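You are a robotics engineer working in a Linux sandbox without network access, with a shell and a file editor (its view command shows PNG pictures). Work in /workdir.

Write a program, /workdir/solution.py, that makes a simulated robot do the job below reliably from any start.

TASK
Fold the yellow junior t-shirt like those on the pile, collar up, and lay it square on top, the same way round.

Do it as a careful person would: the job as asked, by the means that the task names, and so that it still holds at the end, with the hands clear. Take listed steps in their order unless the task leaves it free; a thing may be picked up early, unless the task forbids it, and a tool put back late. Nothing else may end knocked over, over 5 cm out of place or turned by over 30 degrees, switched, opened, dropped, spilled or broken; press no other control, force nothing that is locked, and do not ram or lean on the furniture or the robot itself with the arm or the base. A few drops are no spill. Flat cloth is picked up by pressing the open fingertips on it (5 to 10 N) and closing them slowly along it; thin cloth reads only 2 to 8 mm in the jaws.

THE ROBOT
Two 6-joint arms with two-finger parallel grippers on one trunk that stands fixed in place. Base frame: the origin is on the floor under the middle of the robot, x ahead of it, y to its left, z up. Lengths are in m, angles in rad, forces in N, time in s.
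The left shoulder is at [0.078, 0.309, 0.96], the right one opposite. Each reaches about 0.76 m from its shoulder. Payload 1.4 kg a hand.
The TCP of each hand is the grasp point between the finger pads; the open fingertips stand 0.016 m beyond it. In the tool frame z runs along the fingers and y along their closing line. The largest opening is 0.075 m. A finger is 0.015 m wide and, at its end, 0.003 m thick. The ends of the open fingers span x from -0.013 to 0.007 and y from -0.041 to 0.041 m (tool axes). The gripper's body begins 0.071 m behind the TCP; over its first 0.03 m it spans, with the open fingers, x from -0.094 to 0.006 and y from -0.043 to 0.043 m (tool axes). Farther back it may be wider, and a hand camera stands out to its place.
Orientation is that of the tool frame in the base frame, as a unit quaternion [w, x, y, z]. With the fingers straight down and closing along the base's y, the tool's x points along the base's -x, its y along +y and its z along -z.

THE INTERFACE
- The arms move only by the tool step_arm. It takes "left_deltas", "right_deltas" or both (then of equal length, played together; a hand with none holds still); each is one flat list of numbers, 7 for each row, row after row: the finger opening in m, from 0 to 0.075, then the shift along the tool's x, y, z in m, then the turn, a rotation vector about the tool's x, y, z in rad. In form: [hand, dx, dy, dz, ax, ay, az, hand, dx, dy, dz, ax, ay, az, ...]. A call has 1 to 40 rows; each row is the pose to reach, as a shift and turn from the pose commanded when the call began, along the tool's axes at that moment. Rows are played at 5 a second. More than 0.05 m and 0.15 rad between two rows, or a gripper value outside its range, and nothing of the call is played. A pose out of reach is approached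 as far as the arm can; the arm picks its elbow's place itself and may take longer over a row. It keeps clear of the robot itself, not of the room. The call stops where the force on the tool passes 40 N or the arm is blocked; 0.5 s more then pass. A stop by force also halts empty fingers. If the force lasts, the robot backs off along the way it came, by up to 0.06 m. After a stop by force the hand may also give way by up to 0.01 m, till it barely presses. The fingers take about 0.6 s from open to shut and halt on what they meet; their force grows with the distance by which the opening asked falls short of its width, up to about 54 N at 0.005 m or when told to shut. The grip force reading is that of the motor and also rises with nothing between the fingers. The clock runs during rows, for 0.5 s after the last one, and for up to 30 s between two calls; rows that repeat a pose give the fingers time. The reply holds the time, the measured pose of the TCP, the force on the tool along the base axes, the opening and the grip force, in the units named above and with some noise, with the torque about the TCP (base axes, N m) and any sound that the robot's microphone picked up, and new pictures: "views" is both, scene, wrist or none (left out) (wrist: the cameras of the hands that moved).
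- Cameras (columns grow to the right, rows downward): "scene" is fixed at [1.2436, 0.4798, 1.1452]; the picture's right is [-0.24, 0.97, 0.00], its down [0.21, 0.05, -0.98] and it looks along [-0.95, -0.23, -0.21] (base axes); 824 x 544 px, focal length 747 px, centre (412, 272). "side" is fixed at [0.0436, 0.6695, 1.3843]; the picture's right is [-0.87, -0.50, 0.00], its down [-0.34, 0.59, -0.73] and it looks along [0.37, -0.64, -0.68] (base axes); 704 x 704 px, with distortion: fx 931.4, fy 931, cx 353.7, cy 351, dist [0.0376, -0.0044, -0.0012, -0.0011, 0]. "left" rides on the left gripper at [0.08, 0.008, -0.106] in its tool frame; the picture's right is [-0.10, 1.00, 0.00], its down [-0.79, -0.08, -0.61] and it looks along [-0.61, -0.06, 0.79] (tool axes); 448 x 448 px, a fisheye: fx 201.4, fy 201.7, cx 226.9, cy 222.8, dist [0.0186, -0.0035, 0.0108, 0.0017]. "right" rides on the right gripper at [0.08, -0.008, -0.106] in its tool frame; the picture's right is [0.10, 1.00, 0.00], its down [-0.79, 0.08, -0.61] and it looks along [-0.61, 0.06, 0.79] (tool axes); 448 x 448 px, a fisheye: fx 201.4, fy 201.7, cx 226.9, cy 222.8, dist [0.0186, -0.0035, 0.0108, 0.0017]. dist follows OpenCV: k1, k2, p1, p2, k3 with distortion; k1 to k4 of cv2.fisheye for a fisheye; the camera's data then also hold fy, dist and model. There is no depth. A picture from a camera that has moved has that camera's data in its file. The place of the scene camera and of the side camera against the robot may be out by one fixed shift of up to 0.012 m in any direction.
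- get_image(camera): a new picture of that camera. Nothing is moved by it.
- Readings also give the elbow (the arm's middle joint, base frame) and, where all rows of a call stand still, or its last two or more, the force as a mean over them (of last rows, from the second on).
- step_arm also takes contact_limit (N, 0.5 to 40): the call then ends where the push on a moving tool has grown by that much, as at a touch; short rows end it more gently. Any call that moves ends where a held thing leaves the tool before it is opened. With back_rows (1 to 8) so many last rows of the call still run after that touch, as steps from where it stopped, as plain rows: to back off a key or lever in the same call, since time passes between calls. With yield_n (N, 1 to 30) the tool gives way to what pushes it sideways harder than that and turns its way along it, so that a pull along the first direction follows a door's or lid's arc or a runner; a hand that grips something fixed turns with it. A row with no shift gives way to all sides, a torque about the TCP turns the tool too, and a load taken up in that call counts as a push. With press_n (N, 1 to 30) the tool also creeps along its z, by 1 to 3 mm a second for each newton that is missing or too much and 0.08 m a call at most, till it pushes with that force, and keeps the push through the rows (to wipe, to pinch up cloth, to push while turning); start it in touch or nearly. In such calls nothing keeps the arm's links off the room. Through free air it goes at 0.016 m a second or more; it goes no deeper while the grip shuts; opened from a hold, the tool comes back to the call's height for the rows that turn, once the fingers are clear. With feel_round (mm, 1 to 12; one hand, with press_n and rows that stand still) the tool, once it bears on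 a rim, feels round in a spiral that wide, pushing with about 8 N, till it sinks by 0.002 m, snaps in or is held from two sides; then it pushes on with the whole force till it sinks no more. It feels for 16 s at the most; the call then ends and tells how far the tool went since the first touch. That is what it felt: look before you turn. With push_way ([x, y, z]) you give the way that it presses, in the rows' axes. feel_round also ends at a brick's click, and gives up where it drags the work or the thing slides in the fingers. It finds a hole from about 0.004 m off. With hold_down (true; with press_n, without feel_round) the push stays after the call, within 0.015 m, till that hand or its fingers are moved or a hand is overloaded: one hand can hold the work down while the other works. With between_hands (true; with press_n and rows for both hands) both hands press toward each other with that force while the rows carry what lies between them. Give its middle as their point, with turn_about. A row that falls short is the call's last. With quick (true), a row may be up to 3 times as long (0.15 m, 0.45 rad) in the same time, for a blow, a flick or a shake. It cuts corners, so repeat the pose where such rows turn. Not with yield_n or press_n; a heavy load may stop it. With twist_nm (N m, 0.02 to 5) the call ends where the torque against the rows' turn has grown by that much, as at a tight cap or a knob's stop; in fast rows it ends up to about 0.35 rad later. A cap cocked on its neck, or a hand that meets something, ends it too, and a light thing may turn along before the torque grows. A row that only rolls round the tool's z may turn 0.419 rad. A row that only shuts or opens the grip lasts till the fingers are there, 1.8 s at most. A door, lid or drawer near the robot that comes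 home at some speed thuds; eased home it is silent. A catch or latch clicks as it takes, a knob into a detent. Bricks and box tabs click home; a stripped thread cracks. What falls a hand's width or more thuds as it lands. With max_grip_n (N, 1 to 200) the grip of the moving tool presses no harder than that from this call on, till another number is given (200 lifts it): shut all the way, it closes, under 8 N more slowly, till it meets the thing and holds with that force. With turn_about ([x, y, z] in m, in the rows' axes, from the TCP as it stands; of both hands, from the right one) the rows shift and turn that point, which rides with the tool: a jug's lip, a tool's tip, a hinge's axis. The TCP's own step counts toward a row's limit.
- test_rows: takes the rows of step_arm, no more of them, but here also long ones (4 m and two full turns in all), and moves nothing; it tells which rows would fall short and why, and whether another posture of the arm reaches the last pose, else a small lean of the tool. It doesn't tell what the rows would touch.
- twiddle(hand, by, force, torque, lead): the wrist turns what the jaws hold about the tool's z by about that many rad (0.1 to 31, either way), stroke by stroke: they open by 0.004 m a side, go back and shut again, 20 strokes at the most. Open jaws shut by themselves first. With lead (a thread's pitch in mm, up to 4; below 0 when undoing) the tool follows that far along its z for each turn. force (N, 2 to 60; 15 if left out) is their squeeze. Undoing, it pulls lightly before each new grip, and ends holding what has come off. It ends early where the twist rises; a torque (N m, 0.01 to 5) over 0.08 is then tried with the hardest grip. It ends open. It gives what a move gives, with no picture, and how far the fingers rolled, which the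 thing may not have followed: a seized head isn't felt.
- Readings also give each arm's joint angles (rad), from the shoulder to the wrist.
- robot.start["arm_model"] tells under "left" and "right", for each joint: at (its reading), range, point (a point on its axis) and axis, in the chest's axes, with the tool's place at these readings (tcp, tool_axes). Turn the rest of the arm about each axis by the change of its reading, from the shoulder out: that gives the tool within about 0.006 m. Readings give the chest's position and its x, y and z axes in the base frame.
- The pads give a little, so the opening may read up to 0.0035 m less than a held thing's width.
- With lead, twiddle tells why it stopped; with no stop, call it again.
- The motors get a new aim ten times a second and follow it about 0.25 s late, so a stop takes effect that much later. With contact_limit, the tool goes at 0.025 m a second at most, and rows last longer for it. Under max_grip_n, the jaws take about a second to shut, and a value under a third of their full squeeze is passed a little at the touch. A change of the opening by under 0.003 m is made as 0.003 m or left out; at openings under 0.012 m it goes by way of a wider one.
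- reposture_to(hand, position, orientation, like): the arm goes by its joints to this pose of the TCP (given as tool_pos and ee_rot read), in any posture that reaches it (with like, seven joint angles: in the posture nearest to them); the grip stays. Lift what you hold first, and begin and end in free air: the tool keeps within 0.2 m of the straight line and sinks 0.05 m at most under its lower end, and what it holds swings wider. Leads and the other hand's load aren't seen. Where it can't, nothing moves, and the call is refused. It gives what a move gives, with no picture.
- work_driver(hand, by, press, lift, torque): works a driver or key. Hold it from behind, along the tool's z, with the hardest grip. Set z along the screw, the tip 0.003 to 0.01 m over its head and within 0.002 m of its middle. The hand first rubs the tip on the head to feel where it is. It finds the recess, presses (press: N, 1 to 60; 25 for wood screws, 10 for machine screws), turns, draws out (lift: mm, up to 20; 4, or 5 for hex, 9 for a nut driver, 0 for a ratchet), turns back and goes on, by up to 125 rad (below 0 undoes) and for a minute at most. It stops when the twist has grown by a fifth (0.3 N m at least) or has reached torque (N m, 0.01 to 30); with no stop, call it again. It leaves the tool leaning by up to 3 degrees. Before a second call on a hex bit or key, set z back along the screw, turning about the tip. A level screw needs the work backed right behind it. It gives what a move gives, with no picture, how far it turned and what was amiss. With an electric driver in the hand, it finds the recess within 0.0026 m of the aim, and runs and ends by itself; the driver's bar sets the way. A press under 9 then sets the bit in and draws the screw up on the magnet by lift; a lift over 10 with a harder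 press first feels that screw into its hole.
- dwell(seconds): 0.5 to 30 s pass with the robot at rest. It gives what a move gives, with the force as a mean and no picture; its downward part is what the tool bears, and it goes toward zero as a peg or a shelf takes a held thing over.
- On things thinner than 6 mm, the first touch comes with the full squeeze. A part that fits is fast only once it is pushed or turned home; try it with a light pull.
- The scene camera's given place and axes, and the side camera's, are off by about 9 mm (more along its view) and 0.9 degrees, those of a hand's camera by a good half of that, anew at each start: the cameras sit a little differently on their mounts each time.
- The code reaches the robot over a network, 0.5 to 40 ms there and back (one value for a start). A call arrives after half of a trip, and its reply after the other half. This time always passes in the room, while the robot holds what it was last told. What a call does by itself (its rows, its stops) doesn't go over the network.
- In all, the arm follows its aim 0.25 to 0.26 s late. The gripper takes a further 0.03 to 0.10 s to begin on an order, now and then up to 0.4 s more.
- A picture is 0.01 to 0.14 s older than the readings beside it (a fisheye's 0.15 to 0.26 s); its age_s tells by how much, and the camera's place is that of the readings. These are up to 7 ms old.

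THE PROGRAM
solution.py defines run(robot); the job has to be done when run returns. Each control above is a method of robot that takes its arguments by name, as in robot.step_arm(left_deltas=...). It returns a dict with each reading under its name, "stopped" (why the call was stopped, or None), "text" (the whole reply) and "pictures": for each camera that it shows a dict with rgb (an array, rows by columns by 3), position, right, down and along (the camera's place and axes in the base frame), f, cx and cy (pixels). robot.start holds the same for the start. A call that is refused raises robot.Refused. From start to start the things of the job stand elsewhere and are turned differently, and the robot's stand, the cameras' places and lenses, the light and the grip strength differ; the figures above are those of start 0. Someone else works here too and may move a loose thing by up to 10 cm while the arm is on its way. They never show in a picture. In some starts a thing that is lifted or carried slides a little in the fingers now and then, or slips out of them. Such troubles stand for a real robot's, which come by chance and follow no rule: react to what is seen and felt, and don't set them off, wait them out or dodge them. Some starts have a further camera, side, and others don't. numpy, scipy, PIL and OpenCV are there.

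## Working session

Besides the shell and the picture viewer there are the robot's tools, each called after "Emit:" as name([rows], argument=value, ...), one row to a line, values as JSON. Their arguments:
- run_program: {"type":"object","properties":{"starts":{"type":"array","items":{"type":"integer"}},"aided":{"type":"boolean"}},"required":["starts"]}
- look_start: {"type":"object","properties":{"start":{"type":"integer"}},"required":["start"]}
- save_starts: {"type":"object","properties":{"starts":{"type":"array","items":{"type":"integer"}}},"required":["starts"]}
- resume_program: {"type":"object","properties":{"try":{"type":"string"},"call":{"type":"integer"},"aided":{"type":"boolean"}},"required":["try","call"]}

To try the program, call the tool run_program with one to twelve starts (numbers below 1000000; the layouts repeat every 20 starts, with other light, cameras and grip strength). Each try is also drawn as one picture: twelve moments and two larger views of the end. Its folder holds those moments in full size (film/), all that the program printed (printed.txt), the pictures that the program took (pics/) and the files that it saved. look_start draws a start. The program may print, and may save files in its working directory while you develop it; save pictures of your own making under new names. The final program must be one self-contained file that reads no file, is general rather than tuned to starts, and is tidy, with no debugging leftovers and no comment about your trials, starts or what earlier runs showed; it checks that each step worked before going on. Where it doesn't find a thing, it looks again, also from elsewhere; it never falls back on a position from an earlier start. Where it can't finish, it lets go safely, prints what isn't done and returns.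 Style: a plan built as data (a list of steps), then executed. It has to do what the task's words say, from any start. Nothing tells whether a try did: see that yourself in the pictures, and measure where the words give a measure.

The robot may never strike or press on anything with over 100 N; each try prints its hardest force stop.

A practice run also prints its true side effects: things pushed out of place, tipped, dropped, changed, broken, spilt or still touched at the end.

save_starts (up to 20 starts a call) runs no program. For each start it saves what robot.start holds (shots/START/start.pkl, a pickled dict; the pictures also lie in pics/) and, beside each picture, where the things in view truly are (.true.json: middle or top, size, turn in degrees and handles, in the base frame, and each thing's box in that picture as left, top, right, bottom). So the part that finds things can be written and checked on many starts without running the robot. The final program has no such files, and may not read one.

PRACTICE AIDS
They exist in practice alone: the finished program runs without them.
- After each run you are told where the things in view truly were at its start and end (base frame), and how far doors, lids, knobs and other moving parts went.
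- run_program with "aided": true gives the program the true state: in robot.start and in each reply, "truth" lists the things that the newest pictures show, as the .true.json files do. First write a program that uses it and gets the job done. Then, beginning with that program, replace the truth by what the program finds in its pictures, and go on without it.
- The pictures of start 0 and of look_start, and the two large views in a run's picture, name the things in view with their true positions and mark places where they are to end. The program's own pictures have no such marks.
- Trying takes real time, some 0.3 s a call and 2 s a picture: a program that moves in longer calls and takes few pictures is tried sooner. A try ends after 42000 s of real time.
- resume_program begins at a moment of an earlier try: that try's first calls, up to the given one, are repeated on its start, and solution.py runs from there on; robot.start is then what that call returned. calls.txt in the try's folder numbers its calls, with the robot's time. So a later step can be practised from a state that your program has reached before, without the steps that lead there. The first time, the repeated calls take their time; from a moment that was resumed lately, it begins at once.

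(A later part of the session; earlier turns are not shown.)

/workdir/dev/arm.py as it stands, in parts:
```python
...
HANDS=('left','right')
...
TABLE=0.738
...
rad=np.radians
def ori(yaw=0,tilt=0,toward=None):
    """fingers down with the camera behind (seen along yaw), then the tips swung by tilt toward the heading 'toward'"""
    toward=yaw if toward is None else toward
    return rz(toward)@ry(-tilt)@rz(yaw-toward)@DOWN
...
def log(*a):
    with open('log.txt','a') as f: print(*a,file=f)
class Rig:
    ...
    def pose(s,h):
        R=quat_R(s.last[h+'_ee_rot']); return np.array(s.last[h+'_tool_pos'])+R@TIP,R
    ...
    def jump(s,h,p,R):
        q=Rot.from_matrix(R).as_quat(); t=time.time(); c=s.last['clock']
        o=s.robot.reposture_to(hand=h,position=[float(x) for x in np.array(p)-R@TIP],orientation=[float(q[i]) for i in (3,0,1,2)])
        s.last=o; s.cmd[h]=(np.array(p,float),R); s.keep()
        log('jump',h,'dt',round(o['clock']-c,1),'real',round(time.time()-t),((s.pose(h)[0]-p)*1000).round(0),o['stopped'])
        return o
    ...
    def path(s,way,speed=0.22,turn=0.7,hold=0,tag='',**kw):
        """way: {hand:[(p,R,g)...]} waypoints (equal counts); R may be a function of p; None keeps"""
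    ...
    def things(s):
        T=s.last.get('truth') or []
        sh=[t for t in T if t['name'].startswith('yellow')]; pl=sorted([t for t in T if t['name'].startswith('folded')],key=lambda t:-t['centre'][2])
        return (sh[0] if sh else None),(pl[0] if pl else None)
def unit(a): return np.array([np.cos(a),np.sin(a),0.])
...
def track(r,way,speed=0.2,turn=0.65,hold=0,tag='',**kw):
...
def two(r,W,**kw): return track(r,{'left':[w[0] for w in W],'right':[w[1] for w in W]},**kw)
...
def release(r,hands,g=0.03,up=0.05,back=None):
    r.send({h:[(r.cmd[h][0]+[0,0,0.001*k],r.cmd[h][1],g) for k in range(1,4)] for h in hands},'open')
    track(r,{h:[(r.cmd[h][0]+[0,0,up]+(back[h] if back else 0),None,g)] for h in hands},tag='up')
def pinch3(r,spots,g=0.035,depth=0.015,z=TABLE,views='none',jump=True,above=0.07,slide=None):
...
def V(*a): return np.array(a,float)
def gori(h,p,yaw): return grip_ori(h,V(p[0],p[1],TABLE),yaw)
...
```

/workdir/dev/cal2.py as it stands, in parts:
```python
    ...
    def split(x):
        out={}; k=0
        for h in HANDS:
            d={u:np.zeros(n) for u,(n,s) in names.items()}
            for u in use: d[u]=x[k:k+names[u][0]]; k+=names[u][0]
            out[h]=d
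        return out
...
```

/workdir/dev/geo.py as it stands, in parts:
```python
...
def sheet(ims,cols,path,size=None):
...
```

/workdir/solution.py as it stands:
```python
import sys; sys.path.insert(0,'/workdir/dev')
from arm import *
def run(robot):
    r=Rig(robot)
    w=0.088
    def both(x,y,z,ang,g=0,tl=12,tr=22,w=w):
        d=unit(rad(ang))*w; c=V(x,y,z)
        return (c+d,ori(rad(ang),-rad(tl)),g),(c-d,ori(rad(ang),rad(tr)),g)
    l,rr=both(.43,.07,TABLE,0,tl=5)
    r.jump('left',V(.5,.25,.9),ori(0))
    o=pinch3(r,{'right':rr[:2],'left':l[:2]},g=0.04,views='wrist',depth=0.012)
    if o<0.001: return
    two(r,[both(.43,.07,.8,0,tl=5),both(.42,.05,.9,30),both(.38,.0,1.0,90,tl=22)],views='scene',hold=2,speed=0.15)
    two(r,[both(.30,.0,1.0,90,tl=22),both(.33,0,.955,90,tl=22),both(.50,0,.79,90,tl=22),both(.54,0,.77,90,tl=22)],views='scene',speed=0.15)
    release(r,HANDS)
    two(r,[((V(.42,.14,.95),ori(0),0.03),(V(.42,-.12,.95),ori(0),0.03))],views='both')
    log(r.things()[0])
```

```bash
cd /workdir; cat dev/geo.py; cat dev/lay.py; cat dev/top.py; cat dev/last.py; cat dev/show.py; ls dev runs
```

```text
import numpy as np, cv2, json, pickle, glob
from PIL import Image
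def project(cam, P):
    P=np.asarray(P,float)
    d=P-np.asarray(cam['position'])
    x=d@np.asarray(cam['right']); y=d@np.asarray(cam['down']); z=d@np.asarray(cam['along'])
    f=cam['f']; fy=cam.get('fy',f)
    if cam.get('model')=='fisheye':
        r=np.hypot(x,y)+1e-12; th=np.arctan2(r,z); k=cam['dist']; t2=th*th
        td=th*(1+t2*(k[0]+t2*(k[1]+t2*(k[2]+t2*k[3]))))
        u=cam['cx']+f*td*x/r; v=cam['cy']+fy*td*y/r
        ok=th<1.13
    else:
        zz=np.maximum(z,1e-3); a=x/zz; b=y/zz
        ok=(z>0.01)&(a*a+b*b<1.2)
        if 'dist' in cam:
            k1,k2,p1,p2,k3=cam['dist']; r2=a*a+b*b; s=1+r2*(k1+r2*(k2+r2*k3))
            a,b=a*s+2*p1*a*b+p2*(r2+2*a*a), b*s+p1*(r2+2*b*b)+2*p2*a*b
        u=cam['cx']+f*a; v=cam['cy']+fy*b
    return np.stack([u,v],-1),ok
def load(path):
    cam=json.load(open(path[:-4]+'.json')); cam['rgb']=np.array(Image.open(path).convert('RGB')); return cam
def ortho(cam,z=0.74,xr=(0,1.0),yr=(-0.7,0.7),res=0.002):
    xs=np.arange(xr[1],xr[0],-res); ys=np.arange(yr[1],yr[0],-res)
    X,Y=np.meshgrid(xs,ys,indexing='ij')
    uv,ok=project(cam,np.stack([X,Y,np.full_like(X,z)],-1))
    uv[~ok]=-10
    return cv2.remap(cam['rgb'],uv[...,0].astype('f4'),uv[...,1].astype('f4'),cv2.INTER_LINEAR)
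def grid(im,xr,yr,res,step=0.1,col=(255,0,255)):
    im=im.copy()
    for x in np.arange(np.ceil(xr[0]/step)*step,xr[1]+1e-6,step):
        for y in np.arange(np.ceil(yr[0]/step)*step,yr[1]+1e-6,step):
            cv2.drawMarker(im,(int(round((yr[1]-y)/res)),int(round((xr[1]-x)/res))),col,cv2.MARKER_CROSS,5,1)
        cv2.putText(im,'%.1f'%x,(2,int((xr[1]-x)/res)+4),0,0.35,(255,255,255),1)
    for y in np.arange(np.ceil(yr[0]/step)*step,yr[1]+1e-6,step):
        cv2.putText(im,'%.1f'%y,(int((yr[1]-y)/res)-10,10),0,0.35,(255,255,255),1)
    return im
def sheet(ims,cols,path,size=None):
    if size: ims=[cv2.resize(i,(size,int(round(size*i.shape[0]/i.shape[1]))),interpolation=cv2.INTER_AREA if i.shape[1]>size else cv2.INTER_CUBIC) for i in ims]
    h=max(i.shape[0] for i in ims); w=max(i.shape[1] for i in ims)
    W=np.zeros((h*((len(ims)+cols-1)//cols),w*cols,3),np.uint8)
    for k,i in enumerate(ims):
        if i.ndim==2: i=np.dstack([i]*3)
        W[k//cols*h:k//cols*h+i.shape[0],k%cols*w:k%cols*w+i.shape[1]]=i
    Image.fromarray(W).save(path)
import json,glob,numpy as np
def layout(s):
    T=[]
    for f in glob.glob(f'/workdir/shots/{s}/pics/*.true.json'): T+=json.load(open(f))['things']
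    sh=[t for t in T if t['name'].startswith('yellow')][0]
    pl=sorted([t for t in T if t['name'].startswith('folded')],key=lambda t:-t['centre'][2]); pl=pl[0] if pl else None
    return sh,pl,T
if __name__=='__main__':
  for s in range(20):
    sh,pl,T=layout(s)
    if pl is None: print(s,'heap',sh['centre'],'no pile in view'); continue
    c=np.array(pl['centre'][:2]); a=np.radians(pl['yaw']+90); u=np.array([np.cos(a),np.sin(a)]); v=np.array([-u[1],u[0]])
    K={'nl':c-.11*u+.085*v,'fl':c+.11*u+.085*v,'nr':c-.11*u-.085*v,'fr':c+.11*u-.085*v}
    L=np.array([.06,.3]); R=np.array([.06,-.3])
    sg=[t['centre'][:2] for t in T if 'sign' in t['name']]
    print(s,'heap',sh['centre'][:2],'pile',c,'dir %d'%np.degrees(a),'| L:',' '.join('%s %.2f'%(k,np.linalg.norm(p-L)) for k,p in K.items()),'| R:',' '.join('%s %.2f'%(k,np.linalg.norm(p-R)) for k,p in K.items()),sg[:1])
#!/usr/bin/env python3
"""top.py RUN regex x0 x1 y0 y1 res cols [z] -> v/s.png"""
import sys,glob,re; sys.path.insert(0,'/workdir/dev')
from geo import *
run=sorted(glob.glob('/workdir/runs/*'))[-1] if sys.argv[1]=='-' else glob.glob(f'/workdir/runs/{int(sys.argv[1]):03d}_*')[0]
fs=[f for f in sorted(glob.glob(run+'/pics/*.png')) if re.search(sys.argv[2],f.split('/')[-1])]
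x0,x1,y0,y1,res=map(float,sys.argv[3:8]); ims=[]; z=float(sys.argv[9]) if len(sys.argv)>9 else 0.742
for f in fs:
    im=grid(ortho(load(f),z,(x0,x1),(y0,y1),res),(x0,x1),(y0,y1),res); cv2.putText(im,f.split('/')[-1][:-4],(25,30),0,0.6,(255,0,255),2); ims.append(im)
sheet(ims,int(sys.argv[8]),'/workdir/v/s.png'); print(run,len(fs))
#!/usr/bin/env python3
"""last.py RUN N cols size [regex]: the last N pictures"""
import sys,glob,re; sys.path.insert(0,'/workdir/dev')
from geo import *
a=sys.argv[1]
run=sorted(glob.glob('/workdir/runs/*'))[-1] if a=='-' else (glob.glob(f'/workdir/runs/{int(a):03d}_*')[0] if a.isdigit() else '/workdir/runs/'+a)
rx=sys.argv[5] if len(sys.argv)>5 else 'left|right|scene'
fs=[f for f in sorted(glob.glob(run+'/pics/*.png')) if re.search(rx,f.split('/')[-1])][-int(sys.argv[2]):]
ims=[]
for f in fs:
    im=np.array(Image.open(f).convert('RGB'))
    if im.shape[0]==448: im=im[:296]
    elif im.shape[0]==im.shape[1]: im=np.pad(im,((0,0),(0,int(im.shape[0]*.51)),(0,0)))
    im=im.copy(); cv2.putText(im,f.split('/')[-1][:-4],(5,18),0,0.6,(255,0,255),2); ims.append(im)
sheet(ims,int(sys.argv[3]),'/workdir/v/s.png',int(sys.argv[4])); print(run,len(fs))
#!/usr/bin/env python3
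"""show.py RUN pattern cols size -> v/s.png"""
import sys,glob,re; sys.path.insert(0,'/workdir/dev')
from geo import *
run=sorted(glob.glob('/workdir/runs/*'))[-1] if sys.argv[1]=='-' else glob.glob(f'/workdir/runs/{int(sys.argv[1]):03d}_*')[0]
fs=[f for f in sorted(glob.glob(run+'/pics/*.png')) if re.search(sys.argv[2],f.split('/')[-1])]
ims=[]
for f in fs:
    im=np.array(Image.open(f).convert('RGB'))
    if len(sys.argv)>5 and im.shape[0]==448: im=im[:int(sys.argv[5])]
    im=im.copy(); cv2.putText(im,f.split('/')[-1][:-4],(5,18),0,0.6,(255,0,255),2); ims.append(im)
sheet(ims,int(sys.argv[3]),'/workdir/v/s.png',int(sys.argv[4])); print(run,len(fs))
dev:
__pycache__
arm.py
ba_009_start16.pkl
ba_009_start3.pkl
ba_009_start9.pkl
cal.py
cal2.py
geo.py
last.py
lay.py
show.py
top.py

runs:
002_start16
003_start16
004_start16
005_start16
006_start16
007_start16
008_start3
009_start16
009_start3
009_start9
010_start16
011_start16
012_start16
013_start16
014_start16
015_start16
016_start16
017_start16
018_start16
019_start16
020_start16
021_start16
022_start16
023_start16
024_start16
025_start16
```

```bash
cd /workdir; ls runs/022_start16 runs/022_start16/pics | head -80; cat runs/022_start16/calls.txt | tail -60 | cut -c1-200; ls shots/16 shots/16/pics; cat shots/16/pics/*scene*.true.json
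```

```text
runs/022_start16:
calls.txt
film
film.png
log.txt
pics
printed.txt
solution.py
state.pkl

runs/022_start16/pics:
069_left.json
069_left.png
069_right.json
069_right.png
069_scene.json
069_scene.png
073_left.json
073_left.png
073_right.json
073_right.png
074_left.json
074_left.png
074_right.json
074_right.png
076_scene.json
076_scene.png
077_scene.json
077_scene.png
080_left.json
080_left.png
080_right.json
080_right.png
080_scene.json
080_scene.png
1 2.2 s step_arm
2 3.3 s step_arm
3 4.8 s step_arm
4 16.8 s step_arm
5 17.9 s step_arm
6 19.4 s step_arm
7 20.4 s step_arm
8 21.9 s step_arm
9 38.0 s step_arm
10 40.0 s step_arm
11 42.1 s step_arm
12 42.2 s get_image
13 50.8 s step_arm
14 55.0 s step_arm
15 57.0 s step_arm
16 58.0 s step_arm
17 59.7 s step_arm
18 60.9 s reposture_to
19 62.1 s reposture_to
20 63.2 s step_arm
21 64.8 s step_arm
22 66.5 s step_arm
23 70.7 s step_arm
24 75.0 s step_arm
25 76.2 s step_arm
26 77.1 s step_arm
27 79.1 s step_arm
28 80.2 s reposture_to
29 81.5 s reposture_to
30 82.7 s step_arm
31 84.0 s step_arm
32 85.7 s step_arm
33 87.3 s step_arm
34 88.6 s step_arm
35 89.9 s reposture_to
36 91.0 s step_arm
37 92.5 s step_arm
38 94.3 s step_arm
39 98.6 s step_arm
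40 99.8 s step_arm
41 101.0 s step_arm
42 102.1 s step_arm
43 105.7 s step_arm
44 106.8 s step_arm
45 107.8 s step_arm
46 111.0 s step_arm
47 112.6 s reposture_to
48 114.0 s reposture_to
49 115.1 s step_arm
50 116.4 s step_arm
51 118.2 s step_arm
52 120.3 s step_arm
53 122.5 s step_arm
54 123.6 s step_arm
55 124.6 s step_arm
56 127.8 s step_arm
shots/16:
pics
start.pkl

shots/16/pics:
000_left.json
000_left.png
000_left.true.json
000_right.json
000_right.png
000_right.true.json
000_scene.json
000_scene.png
000_scene.true.json
000_side.json
000_side.png
000_side.true.json
{"time_s": 0.0, "things": [{"name": "yellow junior t-shirt", "centre": [0.409, -0.032, 0.77], "corners": [[0.378, 0.072, 0.745], [0.313, -0.045, 0.755], [0.479, -0.121, 0.75], [0.514, 0.02, 0.747]], "top_z": 0.843, "own_corners": [[0.375, -0.045, 0.742], [0.421, -0.053, 0.742], [0.47, -0.1, 0.741], [0.378, 0.058, 0.741]], "lies_open": 0.21, "neck": [0.466, 0.0, 0.741], "box": [304, 336, 465, 480]}, {"name": "folded yellow t-shirt", "centre": [0.485, -0.338, 0.792], "size": [0.189, 0.229, 0.021], "yaw": -94.0, "tilt": 0, "foot_top_z": [0.782, 0.802], "box": [0, 378, 212, 505]}, {"name": "folded yellow t-shirt", "centre": [0.484, -0.34, 0.771], "size": [0.189, 0.229, 0.021], "yaw": -92.0, "tilt": 0, "foot_top_z": [0.758, 0.783], "box": [5, 393, 214, 516]}, {"name": "folded yellow t-shirt", "centre": [0.49, -0.347, 0.75], "size": [0.189, 0.229, 0.021], "yaw": -95.0, "tilt": 0, "foot_top_z": [0.738, 0.762], "box": [0, 412, 213, 537]}]}
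```

View /workdir/start0/pics/000_scene.png

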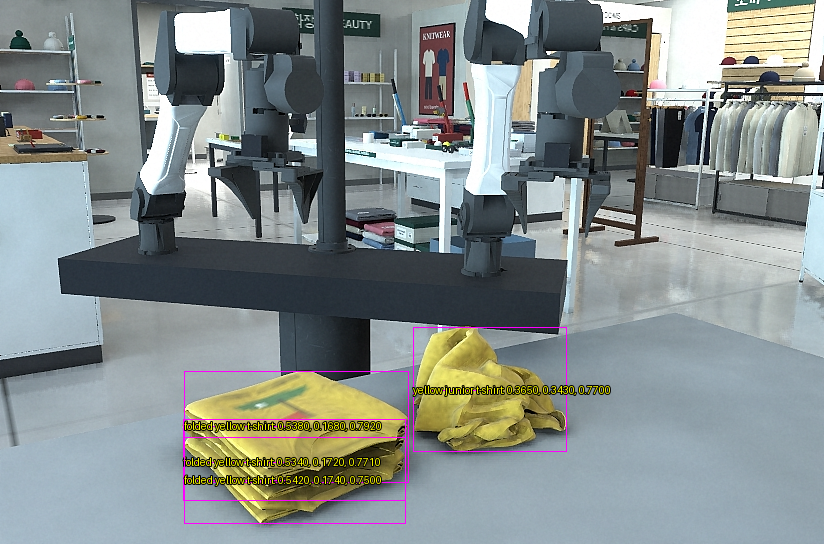

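```bash
cd /workdir; cat runs/014_start16/solution.py; cat runs/004_start16/solution.py; cat runs/022_start16/solution.py; rm -f v/s.png; python3 - <<'E'
import sys,glob; sys.path.insert(0,'dev')
from geo import *
ims=[]
for run,pat,n in (('004','scene',2),('014','left|right|scene',4),('016','left|right|scene',3),('022','left|right|scene',3)):
    import re
    fs=[f for f in sorted(glob.glob(f'runs/{run}_start16/pics/*.png')) if re.search(pat,f.split('/')[-1])][-n:]
    for f in fs:
        im=np.array(Image.open(f).convert('RGB'))
        if im.shape[0]==448: im=im[:296]
        im=im.copy(); cv2.putText(im,run+' '+f.split('/')[-1][:-4],(5,18),0,0.6,(255,0,255),2); ims.append(im)
sheet(ims,3,'v/s.png',620)
E
```

```text
import sys; sys.path.insert(0,'/workdir/dev')
from arm import *
def run(robot):
    r=Rig(robot)
    def both(x,z,y0=0.06,w=0.2,g=0,yl=0,yr=0):
        return (V(x,y0+w,z),ori(yl),g),(V(x,y0-w,z),ori(yr),g)
    two(r,[both(.33,1.15),both(.29,1.07),both(.58,.79),both(.61,.765)],views='none')
    release(r,HANDS)
    two(r,[both(.44,.95,w=.16,g=0.03)],views='both')
    sh,_=r.things(); log(sh)
import sys; sys.path.insert(0,'/workdir/dev')
from arm import *
def run(robot):
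    r=Rig(robot); sh,pl=r.things(); c=np.array(sh['centre'])
    s0,s1=np.array(sh['own_corners'][2]),np.array(sh['own_corners'][3])
    a=s1+[-0.02,0.012,0]; b=s0+[0,0,0]
    Ra=ori(rad(-60)); Rb=ori(rad(40))
    z=lambda p,h:[p[0],p[1],h]
    r.go('left',z(a,0.87),Ra,0.05)
    r.go('left',z(a,0.775),views='wrist')
    p=r.cmd['left'][0]
    r.send({'left':[(p-[0,0,0.01],Ra,0.05)]*5},'press',press_n=6,views='wrist')
    p,R=r.cmd['left']
    r.send({'left':[(p,R,g) for g in (0.04,0.03,0.02,0.01,0,0)]},'close',press_n=6,views='wrist')
    r.go('left',z(a+[0,0.08,0],0.85),views='wrist')
    sh,pl=r.things(); b=np.array(sh['own_corners'][2])
    r.go('right',z(b,0.87),Rb,0.05)
    r.go('right',z(b,0.785),views='wrist')
    p=r.cmd['right'][0]
    r.send({'right':[(p-[0,0,0.02],Rb,0.05)]*5},'press',press_n=6,views='wrist')
    p,R=r.cmd['right']
    r.send({'right':[(p,R,g) for g in (0.04,0.03,0.02,0.01,0,0)]},'close',press_n=6,views='wrist')
    r.go2(([.42,.17,.92],ori(rad(-10),rad(15)),0),([.42,-.17,.92],ori(rad(10),rad(15)),0),views='both')
    r.go2(([.48,.22,1.25],ori(0,rad(70)),0),([.48,-.22,1.25],ori(0,rad(70)),0),views='both')
    r.shot('side')
import sys; sys.path.insert(0,'/workdir/dev')
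from arm import *
def run(robot):
    r=Rig(robot)
    L,Rr=V(0.372,0.255,0),V(0.372,-0.112,0)
    o=pinch3(r,{'left':(L,gori('left',L,rad(-90))),'right':(Rr,gori('right',Rr,rad(90)))},g=0.03,views='wrist')
    if o<0.001: return
    def both(dx,h,g=0): return (L+V(dx,0.003,TABLE+h),ori(rad(-90)),g),(Rr+V(dx,-0.003,TABLE+h),ori(rad(90)),g)
    two(r,[both(0.02,.06),both(.06,.11),both(.12,.155)],views='scene',hold=2)
    two(r,[both(0.08,.12),both(.02,.06),both(-.03,.02),both(-.04,.015)],views='scene',speed=0.15)
    release(r,HANDS)
    two(r,[((V(.4,.2,.95),ori(0),0.03),(V(.4,-.06,.95),ori(0),0.03))],views='both')
    log(r.things()[0])
```

View /workdir/v/s.png

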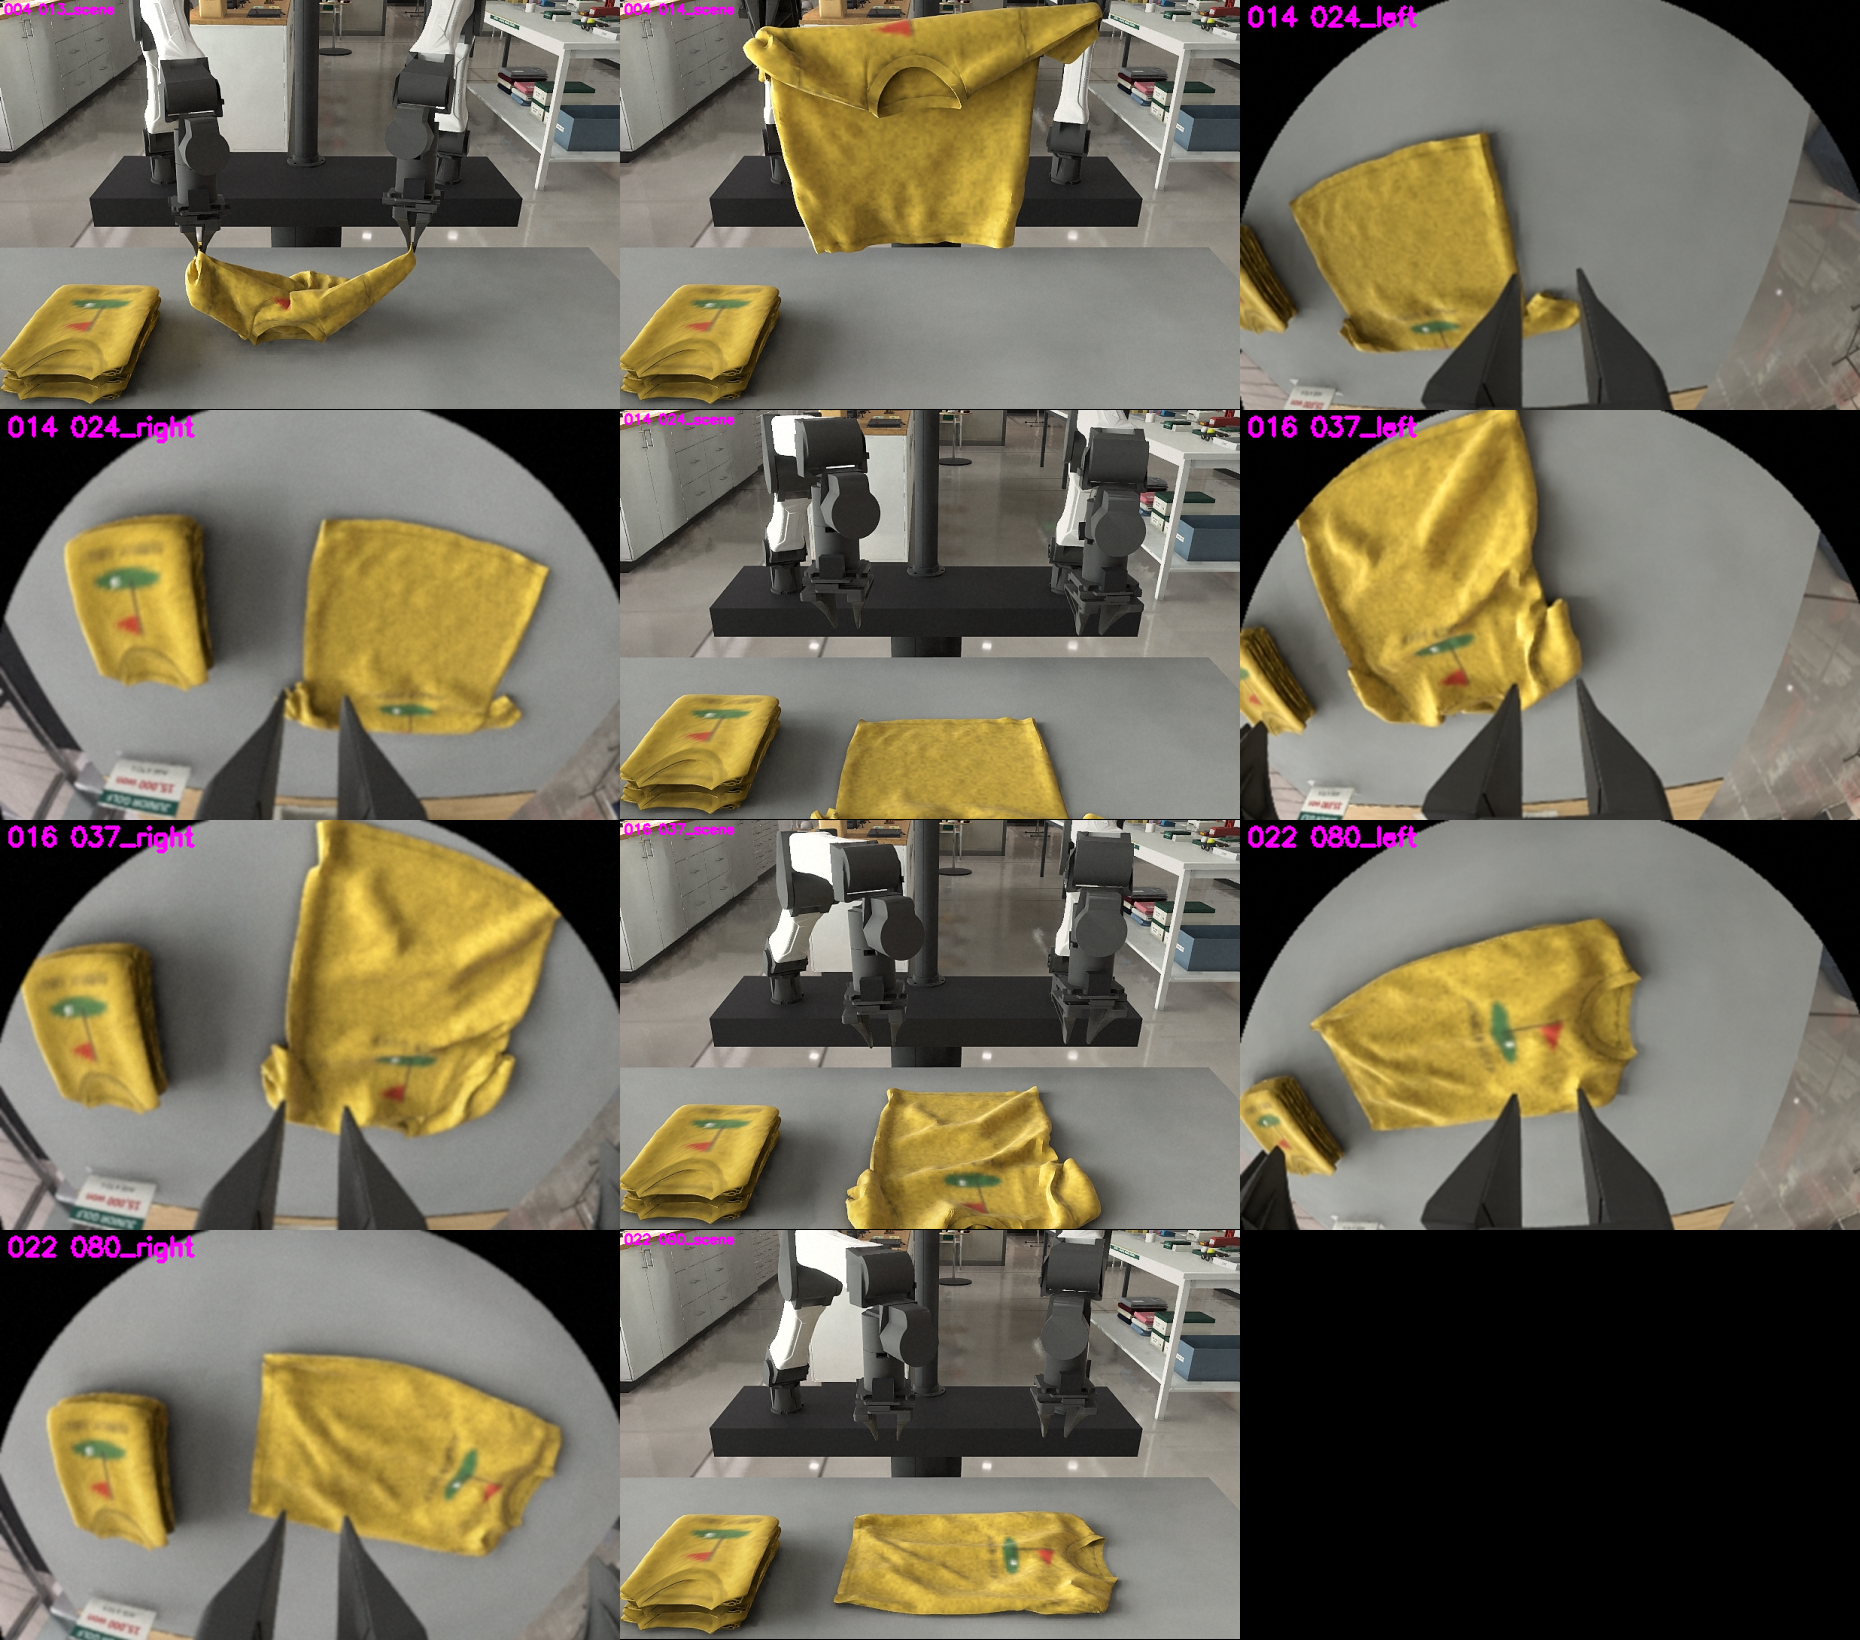

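```bash
cd /workdir; python3 dev/lay.py; tail -30 runs/022_start16/log.txt | cut -c1-260; cat runs/023_start16/solution.py
```

```text
0 heap [0.365, 0.343] pile [0.538 0.168] dir 55 | L: nl 0.39 fl 0.47 nr 0.56 fr 0.62 | R: nl 0.55 fl 0.77 nr 0.59 fr 0.80 []
1 heap [0.387, -0.19] pile [ 0.47  -0.466] dir 7 | L: nl 0.75 fl 0.84 nr 0.92 fr 0.99 | R: nl 0.31 fl 0.51 nr 0.41 fr 0.58 []
2 heap [0.389, 0.029] pile [ 0.436 -0.319] dir -24 | L: nl 0.59 fl 0.78 nr 0.70 fr 0.86 | R: nl 0.33 fl 0.51 nr 0.25 fr 0.46 []
3 heap [0.59, -0.16] pile [ 0.514 -0.533] dir -12 | L: nl 0.81 fl 0.97 nr 0.95 fr 1.09 | R: nl 0.39 fl 0.60 nr 0.44 fr 0.64 []
4 heap [0.45, 0.074, 0.77] no pile in view
5 heap [0.426, -0.106] pile [ 0.467 -0.351] dir 12 | L: nl 0.65 fl 0.74 nr 0.82 fr 0.89 | R: nl 0.28 fl 0.50 nr 0.35 fr 0.54 []
6 heap [0.441, 0.092, 0.77] no pile in view
7 heap [0.558, 0.028] pile [ 0.557 -0.33 ] dir -13 | L: nl 0.66 fl 0.85 nr 0.78 fr 0.94 | R: nl 0.42 fl 0.62 nr 0.38 fr 0.60 []
8 heap [0.572, -0.162] pile [ 0.553 -0.465] dir -25 | L: nl 0.77 fl 0.97 nr 0.87 fr 1.05 | R: nl 0.43 fl 0.64 nr 0.41 fr 0.63 []
9 heap [0.399, -0.022] pile [ 0.393 -0.268] dir 13 | L: nl 0.55 fl 0.62 nr 0.72 fr 0.78 | R: nl 0.23 fl 0.44 nr 0.26 fr 0.46 []
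10 heap [0.37, -0.038] pile [ 0.43  -0.311] dir -2 | L: nl 0.58 fl 0.72 nr 0.74 fr 0.85 | R: nl 0.27 fl 0.49 nr 0.27 fr 0.49 []
11 heap [0.518, -0.159] pile [ 0.543 -0.444] dir 31 | L: nl 0.81 fl 0.81 nr 0.97 fr 0.98 | R: nl 0.37 fl 0.53 nr 0.51 fr 0.64 []
12 heap [0.428, -0.197] pile [ 0.477 -0.478] dir 4 | L: nl 0.76 fl 0.86 nr 0.93 fr 1.01 | R: nl 0.32 fl 0.53 nr 0.41 fr 0.59 []
13 heap [0.534, 0.145] pile [ 0.504 -0.154] dir -14 | L: nl 0.50 fl 0.70 nr 0.60 fr 0.77 | R: nl 0.44 fl 0.61 nr 0.33 fr 0.53 []
14 heap [0.286, -0.206] pile [ 0.291 -0.421] dir 13 | L: nl 0.67 fl 0.69 nr 0.84 fr 0.86 | R: nl 0.12 fl 0.32 nr 0.27 fr 0.40 []
15 heap [0.314, -0.119] pile [ 0.392 -0.386] dir 32 | L: nl 0.70 fl 0.67 nr 0.86 fr 0.84 | R: nl 0.21 fl 0.38 nr 0.36 fr 0.48 []
16 heap [0.409, -0.032] pile [ 0.485 -0.338] dir -4 | L: nl 0.63 fl 0.78 nr 0.78 fr 0.90 | R: nl 0.33 fl 0.54 nr 0.33 fr 0.54 []
17 heap [0.344, -0.024] pile [ 0.467 -0.224] dir 14 | L: nl 0.55 fl 0.64 nr 0.71 fr 0.79 | R: nl 0.31 fl 0.53 nr 0.32 fr 0.54 []
18 heap [0.371, 0.094] pile [ 0.639 -0.129] dir 71 | L: nl 0.69 fl 0.61 nr 0.84 fr 0.78 | R: nl 0.47 fl 0.61 nr 0.62 fr 0.74 []
19 heap [0.517, -0.099] pile [ 0.451 -0.468] dir -28 | L: nl 0.72 fl 0.91 nr 0.83 fr 1.00 | R: nl 0.34 fl 0.55 nr 0.32 fr 0.54 []
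     right [ 0.374 -0.11   0.769] err [2. 2. 6.] rot 0.8 F [0.3, 0.1, 0.9] open 0.0298 0.2
      T own [[0.406, -0.088, 0.742], [0.527, -0.126, 0.742], [0.489, 0.174, 0.747], [0.237, 0.202, 0.749]] neck [0.479, 0.282, 0.742] open 0.75 top 0.778
[2] press t=116.4 real=6 rows=4 stop=None
     left [0.374 0.255 0.739] err [ 3. -1. 20.] rot 1.0 F [-3.9, -0.6, 16.3] open 0.0298 0.5
     right [ 0.375 -0.11   0.74 ] err [ 5.  4. 23.] rot 1.0 F [-0.7, 0.8, 10.0] open 0.0296 0.0
      T own [[0.406, -0.088, 0.742], [0.527, -0.126, 0.742], [0.489, 0.174, 0.747], [0.237, 0.202, 0.749]] neck [0.479, 0.283, 0.742] open 0.75 top 0.778
[3] close t=118.2 real=13 rows=6 stop=None
     left [0.374 0.256 0.738] err [ 2.  1. 13.] rot 0.9 F [-1.8, -0.9, 8.9] open 0.0024 50.3
     right [ 0.383 -0.11   0.74 ] err [13.  4. 17.] rot 2.9 F [-1.4, -0.5, 8.5] open 0.0026 49.9
      T own [[0.405, -0.09, 0.742], [0.524, -0.128, 0.742], [0.488, 0.175, 0.747], [0.246, 0.212, 0.749]] neck [0.473, 0.285, 0.742] open 0.72 top 0.778
[4]  t=120.3 real=19 rows=8 stop=None
     left [0.494 0.26  0.896] err [2. 2. 3.] rot 0.7 F [-4.91, 0.14, -1.37] open 0.0024 49.6
     right [ 0.495 -0.116  0.898] err [ 3. -1.  5.] rot 1.0 F [-5.97, -2.86, -1.71] open 0.0026 50.2
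      T own [[0.498, -0.1, 0.871], [0.523, -0.129, 0.742], [0.488, 0.174, 0.748], [0.446, 0.213, 0.779]] neck [0.529, 0.289, 0.808] open 0.39 top 0.914
[5]  t=122.5 real=26 rows=8 stop=None
     left [0.334 0.258 0.753] err [ 2.  0. -0.] rot 0.3 F [2.3, -0.8, -2.1] open 0.0024 50.1
     right [ 0.334 -0.116  0.75 ] err [ 2. -1. -3.] rot 0.5 F [3.1, 1.9, -0.7] open 0.0026 50.2
      T own [[0.355, -0.107, 0.748], [0.505, -0.132, 0.742], [0.484, 0.172, 0.748], [0.404, 0.209, 0.75]] neck [0.433, 0.29, 0.742] open 0.66 top 0.769
[6] open t=123.6 real=8 rows=3 stop=None
     left [0.332 0.26  0.754] err [-0.  2. -2.] rot 0.2 F [0.8, 0.3, -0.8] open 0.0304 0.0
     right [ 0.333 -0.116  0.751] err [ 1. -1. -5.] rot 0.2 F [2.3, 1.1, -1.3] open 0.0296 0.1
      T own [[0.36, -0.108, 0.749], [0.506, -0.132, 0.742], [0.485, 0.172, 0.748], [0.406, 0.209, 0.75]] neck [0.435, 0.291, 0.742] open 0.67 top 0.767
[7] up t=124.6 real=3 rows=2 stop=None
     left [0.327 0.261 0.803] err [-5.  3. -3.] rot 0.6 F [1.1, -0.1, -0.9] open 0.0304 0.0
     right [ 0.33  -0.118  0.798] err [-2. -3. -8.] rot 0.9 F [-2.0, -3.4, -2.0] open 0.0296 0.1
      T own [[0.36, -0.108, 0.749], [0.506, -0.132, 0.742], [0.485, 0.172, 0.748], [0.406, 0.209, 0.75]] neck [0.435, 0.291, 0.742] open 0.67 top 0.767
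[8]  t=127.8 real=3 rows=13 stop=None
     left [0.399 0.199 0.951] err [-1. -1.  1.] rot 0.9 F [-7.4, 0.9, -2.7] open 0.0304 0.1
     right [ 0.4   -0.059  0.948] err [ 0.  1. -2.] rot 0.7 F [-1.2, 0.5, -0.6] open 0.0296 0.1
{'name': 'yellow junior t-shirt', 'centre': [0.436, 0.099, 0.748], 'corners': [[0.558, 0.257, 0.75], [0.315, 0.267, 0.754], [0.328, -0.132, 0.754], [0.537, -0.141, 0.747]], 'top_z': 0.767, 'own_corners': [[0.36, -0.108, 0.749], [0.506, -0.132, 0.742], [0.485, 
import sys; sys.path.insert(0,'/workdir/dev')
from arm import *
def run(robot):
    r=Rig(robot)
    r.jump('left',V(.35,.35,.93),ori(0))
    C=V(0.43,0.085,0)
    o=pinch3(r,{'right':(C,gori('right',C,rad(0)))},g=0.05,views='wrist',depth=0.012)
    if o<0.001: return
    track(r,{'right':[(C+V(0,0,.86),ori(0),0)]},views='scene',speed=0.12)
    track(r,{'right':[(C+V(0,0,1.06),ori(0),0)]},views='scene',speed=0.15,hold=2)
    track(r,{'right':[(V(.5,-.1,1.08),ori(rad(-45)),0),(V(.59,-.345,1.07),ori(rad(-94)),0)]},views='scene',speed=0.15,hold=3)
    r.shot('side')
```

```bash
cd /workdir; cat > solution.py <<'E'
import sys; sys.path.insert(0,'/workdir/dev')
from arm import *
def run(robot):
    r=Rig(robot)
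    L,Rr=V(0.49,0.24,0),V(0.43,-0.11,0)
    o=pinch3(r,{'left':(L,gori('left',L,rad(0))),'right':(Rr,gori('right',Rr,rad(0)))},g=0.025,depth=0.012)
    if o<0.001: return
    c0=(L+Rr)/2; d=np.linalg.norm(L-Rr)/2; a0=np.arctan2(*(L-Rr)[1::-1]); c1=V(0.47,0.03,0)
    W=[]
    for t in np.linspace(0,1,5):
        c=c0+(c1-c0)*t+V(0,0,TABLE+0.012); da=rad(-52)*t; u=unit(a0+da)*d
        W.append(((c+u,ori(da),0),(c-u,ori(da),0)))
    two(r,W,speed=0.12,views='scene')
    release(r,HANDS)
    two(r,[((V(.45,.2,.95),ori(0),0.04),(V(.4,-.1,.95),ori(0),0.04))],views='both')
    log(r.things()[0])
E
```

```text
(no output)
```

Emit:
resume_program(try="022_start16", call=56, aided=true)

```text
start 16: the program ran to its end; ended at 134 s after 5 calls; force stops 0; side effects: junior tee is still touched; picture: runs/026_start16/film.png
truly, at the start (base frame, m): yellow junior t-shirt middle [0.409, -0.032, 0.77], its own corners (two of the hem, then the upper outer ends) [[0.375, -0.045, 0.742], [0.421, -0.053, 0.742], [0.47, -0.1, 0.741], [0.378, 0.058, 0.741]], the middle of its top edge [0.466, 0.0, 0.741], 21% lying open; folded yellow t-shirt middle [0.485, -0.338, 0.792], turned -94.0 degrees; folded yellow t-shirt middle [0.484, -0.34, 0.771], turned -92.0 degrees; folded yellow t-shirt middle [0.49, -0.347, 0.75], turned -95.0 degrees
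truly, at the end (base frame, m): yellow junior t-shirt middle [0.435, 0.099, 0.747], its own corners (two of the hem, then the upper outer ends) [[0.36, -0.111, 0.75], [0.506, -0.133, 0.742], [0.484, 0.173, 0.747], [0.407, 0.209, 0.749]], the middle of its top edge [0.435, 0.293, 0.742], 67% lying open; folded yellow t-shirt middle [0.484, -0.34, 0.771], turned -92.0 degrees; folded yellow t-shirt middle [0.485, -0.338, 0.792], turned -94.0 degrees; folded yellow t-shirt middle [0.49, -0.347, 0.75], turned -95.0 degrees
```

```bash
cd /workdir; cat runs/026_start16/log.txt | cut -c1-200
```

```text
restored 0.0004741657386773975 /workdir/runs/022_start16/state.pkl
   grip_ori left [0.49  0.24  0.738] cost 0.00 margin 0.43
   grip_ori right [ 0.43  -0.11   0.738] cost 0.00 margin 0.57
jump left dt 1.1 real 1 [-6. -0. -2.] None
jump right dt 0.9 real 1 [1. 2. 2.] None
[1] hover t=130.9 real=1 rows=3 stop=None
     left [0.494 0.238 0.771] err [ 4. -2.  8.] rot 1.2 F [0.0, -1.3, 0.7] open 0.0254 0.1
     right [ 0.434 -0.108  0.771] err [4. 2. 8.] rot 0.8 F [-0.2, -0.1, 0.8] open 0.0246 0.1
      T own [[0.36, -0.108, 0.749], [0.506, -0.132, 0.742], [0.485, 0.172, 0.748], [0.406, 0.209, 0.75]] neck [0.435, 0.291, 0.742] open 0.67 top 0.767
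[2] press t=132.3 real=8 rows=4 stop=None
     left [0.493 0.239 0.742] err [ 6. -2. 23.] rot 1.2 F [1.0, 0.1, 10.1] open 0.0254 0.0
     right [ 0.432 -0.108  0.742] err [ 6.  5. 24.] rot 1.0 F [3.3, 0.9, 10.4] open 0.0244 0.1
      T own [[0.36, -0.108, 0.749], [0.505, -0.132, 0.742], [0.485, 0.172, 0.748], [0.406, 0.209, 0.75]] neck [0.435, 0.292, 0.742] open 0.67 top 0.766
[3] close t=134.0 real=17 rows=6 stop=None
     left [0.493 0.237 0.742] err [ 7. -5. 17.] rot 1.5 F [1.8, -0.9, 7.2] open 0.0 38.7
     right [ 0.432 -0.106  0.743] err [ 7.  7. 18.] rot 1.8 F [4.0, 2.6, 6.7] open 0.0018 49.9
      T own [[0.36, -0.111, 0.75], [0.506, -0.133, 0.742], [0.484, 0.173, 0.747], [0.407, 0.209, 0.749]] neck [0.435, 0.293, 0.742] open 0.67 top 0.766
```

```bash
cd /workdir; sed -i 's/g=0.025,depth=0.012/g=0.04,depth=0.012/' solution.py
```

```text
(no output)
```

Emit:
resume_program(try="022_start16", call=56, aided=true)

```text
start 16: the program ran to its end; ended at 134 s after 5 calls; force stops 0; side effects: junior tee is still touched; picture: runs/027_start16/film.png
truly, at the start (base frame, m): yellow junior t-shirt middle [0.409, -0.032, 0.77], its own corners (two of the hem, then the upper outer ends) [[0.375, -0.045, 0.742], [0.421, -0.053, 0.742], [0.47, -0.1, 0.741], [0.378, 0.058, 0.741]], the middle of its top edge [0.466, 0.0, 0.741], 21% lying open; folded yellow t-shirt middle [0.485, -0.338, 0.792], turned -94.0 degrees; folded yellow t-shirt middle [0.484, -0.34, 0.771], turned -92.0 degrees; folded yellow t-shirt middle [0.49, -0.347, 0.75], turned -95.0 degrees
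truly, at the end (base frame, m): yellow junior t-shirt middle [0.437, 0.102, 0.747], its own corners (two of the hem, then the upper outer ends) [[0.359, -0.108, 0.75], [0.51, -0.13, 0.742], [0.483, 0.18, 0.746], [0.413, 0.212, 0.746]], the middle of its top edge [0.454, 0.283, 0.751], 63% lying open; folded yellow t-shirt middle [0.484, -0.34, 0.771], turned -92.0 degrees; folded yellow t-shirt middle [0.485, -0.338, 0.792], turned -94.0 degrees; folded yellow t-shirt middle [0.49, -0.347, 0.75], turned -95.0 degrees
```

```bash
cd /workdir; cat runs/027_start16/log.txt | cut -c1-400; rm -f v/s.png; python3 dev/last.py - 4 2 800
```

```text
restored 0.0004741657386773975 /workdir/runs/022_start16/state.pkl
   grip_ori left [0.49  0.24  0.738] cost 0.00 margin 0.43
   grip_ori right [ 0.43  -0.11   0.738] cost 0.00 margin 0.57
jump left dt 1.1 real 1 [-6. -0. -2.] None
jump right dt 0.9 real 0 [1. 2. 2.] None
[1] hover t=130.9 real=1 rows=3 stop=None
     left [0.494 0.238 0.771] err [ 4. -2.  8.] rot 1.2 F [0.0, -1.3, 0.7] open 0.0404 0.1
     right [ 0.434 -0.108  0.771] err [4. 2. 8.] rot 0.8 F [-0.2, -0.1, 0.8] open 0.0396 0.1
      T own [[0.36, -0.108, 0.749], [0.506, -0.132, 0.742], [0.485, 0.172, 0.748], [0.406, 0.209, 0.75]] neck [0.435, 0.291, 0.742] open 0.67 top 0.767
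[2] press t=132.3 real=6 rows=4 stop=None
     left [0.493 0.239 0.742] err [ 7. -2. 23.] rot 1.2 F [0.8, 0.3, 9.8] open 0.0402 0.0
     right [ 0.432 -0.107  0.743] err [ 6.  5. 24.] rot 1.0 F [3.1, 0.7, 10.3] open 0.0396 0.1
      T own [[0.36, -0.108, 0.749], [0.505, -0.132, 0.742], [0.484, 0.172, 0.748], [0.406, 0.209, 0.75]] neck [0.435, 0.292, 0.742] open 0.67 top 0.766
[3] close t=134.0 real=14 rows=6 stop=None
     left [0.493 0.237 0.742] err [ 7. -5. 18.] rot 1.5 F [1.6, -0.6, 7.1] open 0.0034 46.3
     right [ 0.433 -0.099  0.743] err [ 7. 13. 19.] rot 3.5 F [2.1, 2.5, 7.4] open 0.0 35.5
      T own [[0.359, -0.108, 0.75], [0.51, -0.13, 0.742], [0.483, 0.18, 0.746], [0.413, 0.212, 0.746]] neck [0.454, 0.283, 0.751] open 0.63 top 0.767
/workdir/runs/027_start16 3
```

View /workdir/v/s.png

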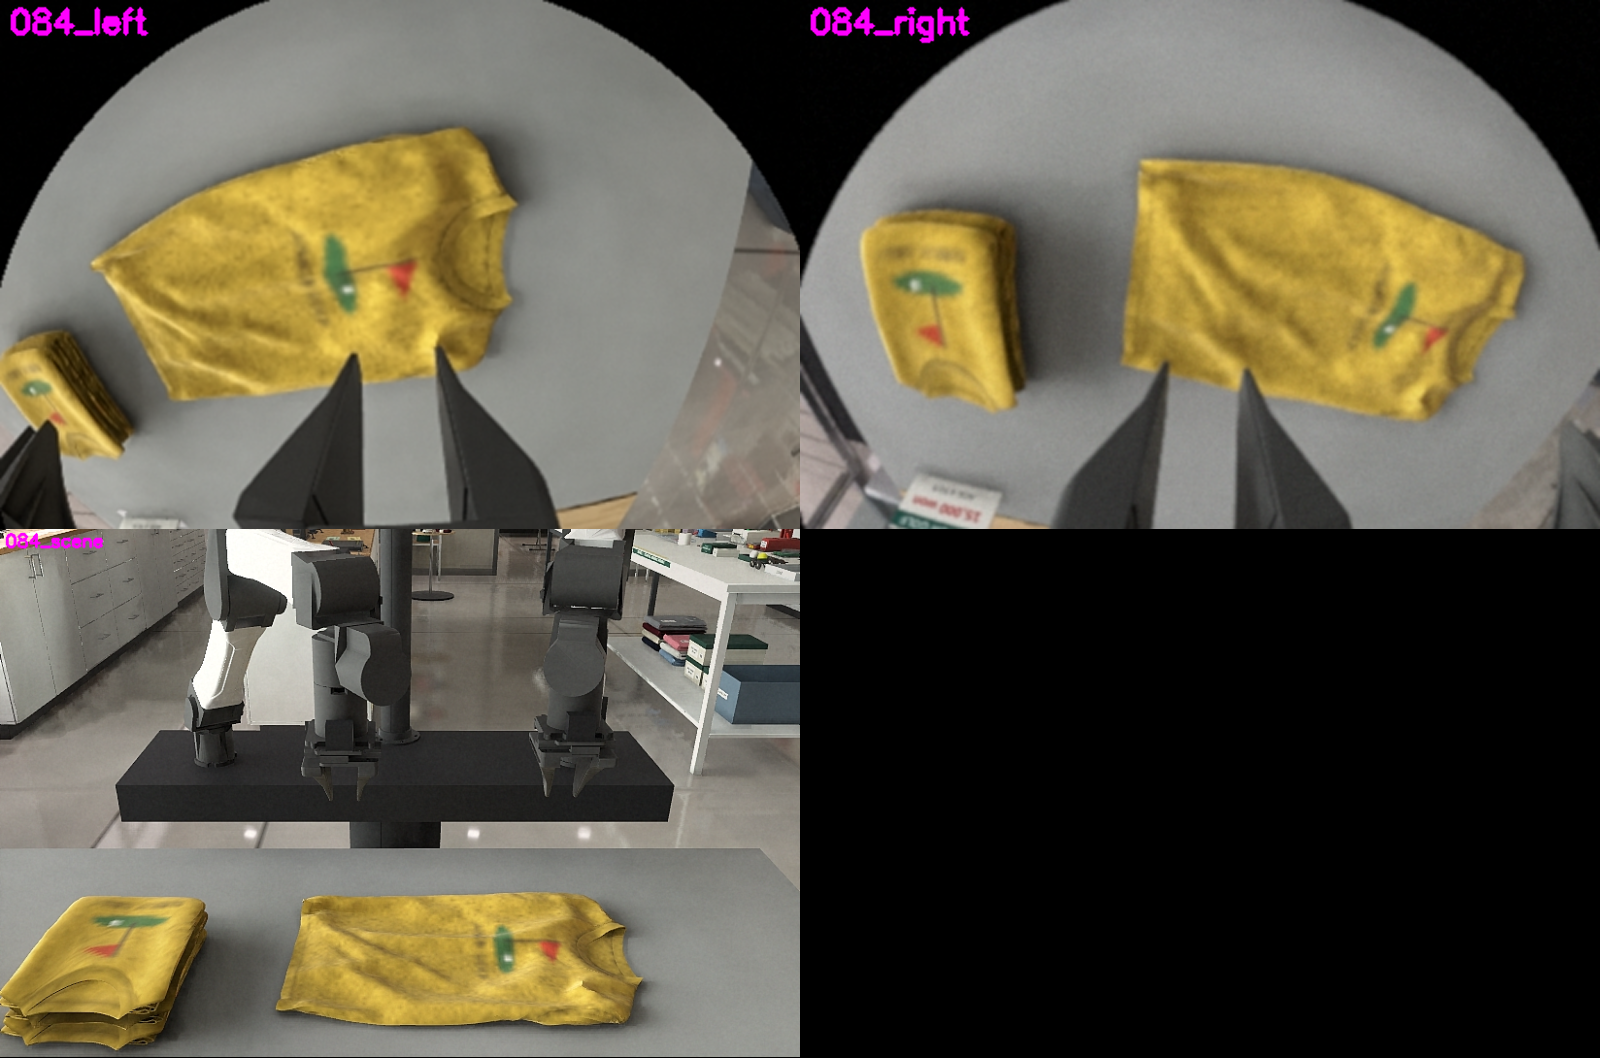

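```bash
cd /workdir; cat >> dev/arm.py <<'E'
def press(r,spots,g=0.06,depth=0.008,z=TABLE,above=0.07,jump=True):
    S={h:(np.array([p[0],p[1],z]),R) for h,(p,R) in spots.items()}
    for h,(c,R) in S.items():
        if jump: r.jump(h,c+[0,0,above],R)
    r.path({h:[(c+[0,0,0.03],R,g)] for h,(c,R) in S.items()},tag='hover',hold=1)
    off={h:(r.pose(h)[0]-r.cmd[h][0])*[0,0,1] for h in S}
    r.path({h:[(c-off[h]+[0,0,-depth],R,g)] for h,(c,R) in S.items()},speed=0.06,tag='press')
E
cat > solution.py <<'E'
import sys; sys.path.insert(0,'/workdir/dev')
from arm import *
def run(robot):
    r=Rig(robot)
    L,Rr=V(0.44,0.21,0),V(0.43,-0.07,0)
    press(r,{'left':(L,ori(rad(20))),'right':(Rr,ori(rad(20)))},g=0.06,depth=0.002)
    c0=(L+Rr)/2; d=np.linalg.norm(L-Rr)/2; a0=np.arctan2(*(L-Rr)[1::-1]); c1=V(0.45,0.04,0)
    W=[]; zl,zr=r.cmd['left'][0][2],r.cmd['right'][0][2]
    for t in np.linspace(0,1,5):
        c=c0+(c1-c0)*t; da=rad(-55)*t; u=unit(a0+da)*d
        W.append(((c+u+V(0,0,zl),ori(rad(20)+da),0.06),(c-u+V(0,0,zr),ori(rad(20)+da),0.06)))
    two(r,W,speed=0.08,views='scene')
    track(r,{h:[(r.cmd[h][0]+[0,0,0.07],None,None)] for h in HANDS})
    two(r,[((V(.45,.2,.95),ori(0),0.04),(V(.4,-.1,.95),ori(0),0.04))],views='both')
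    log(r.things()[0])
E
```

```text
(no output)
```

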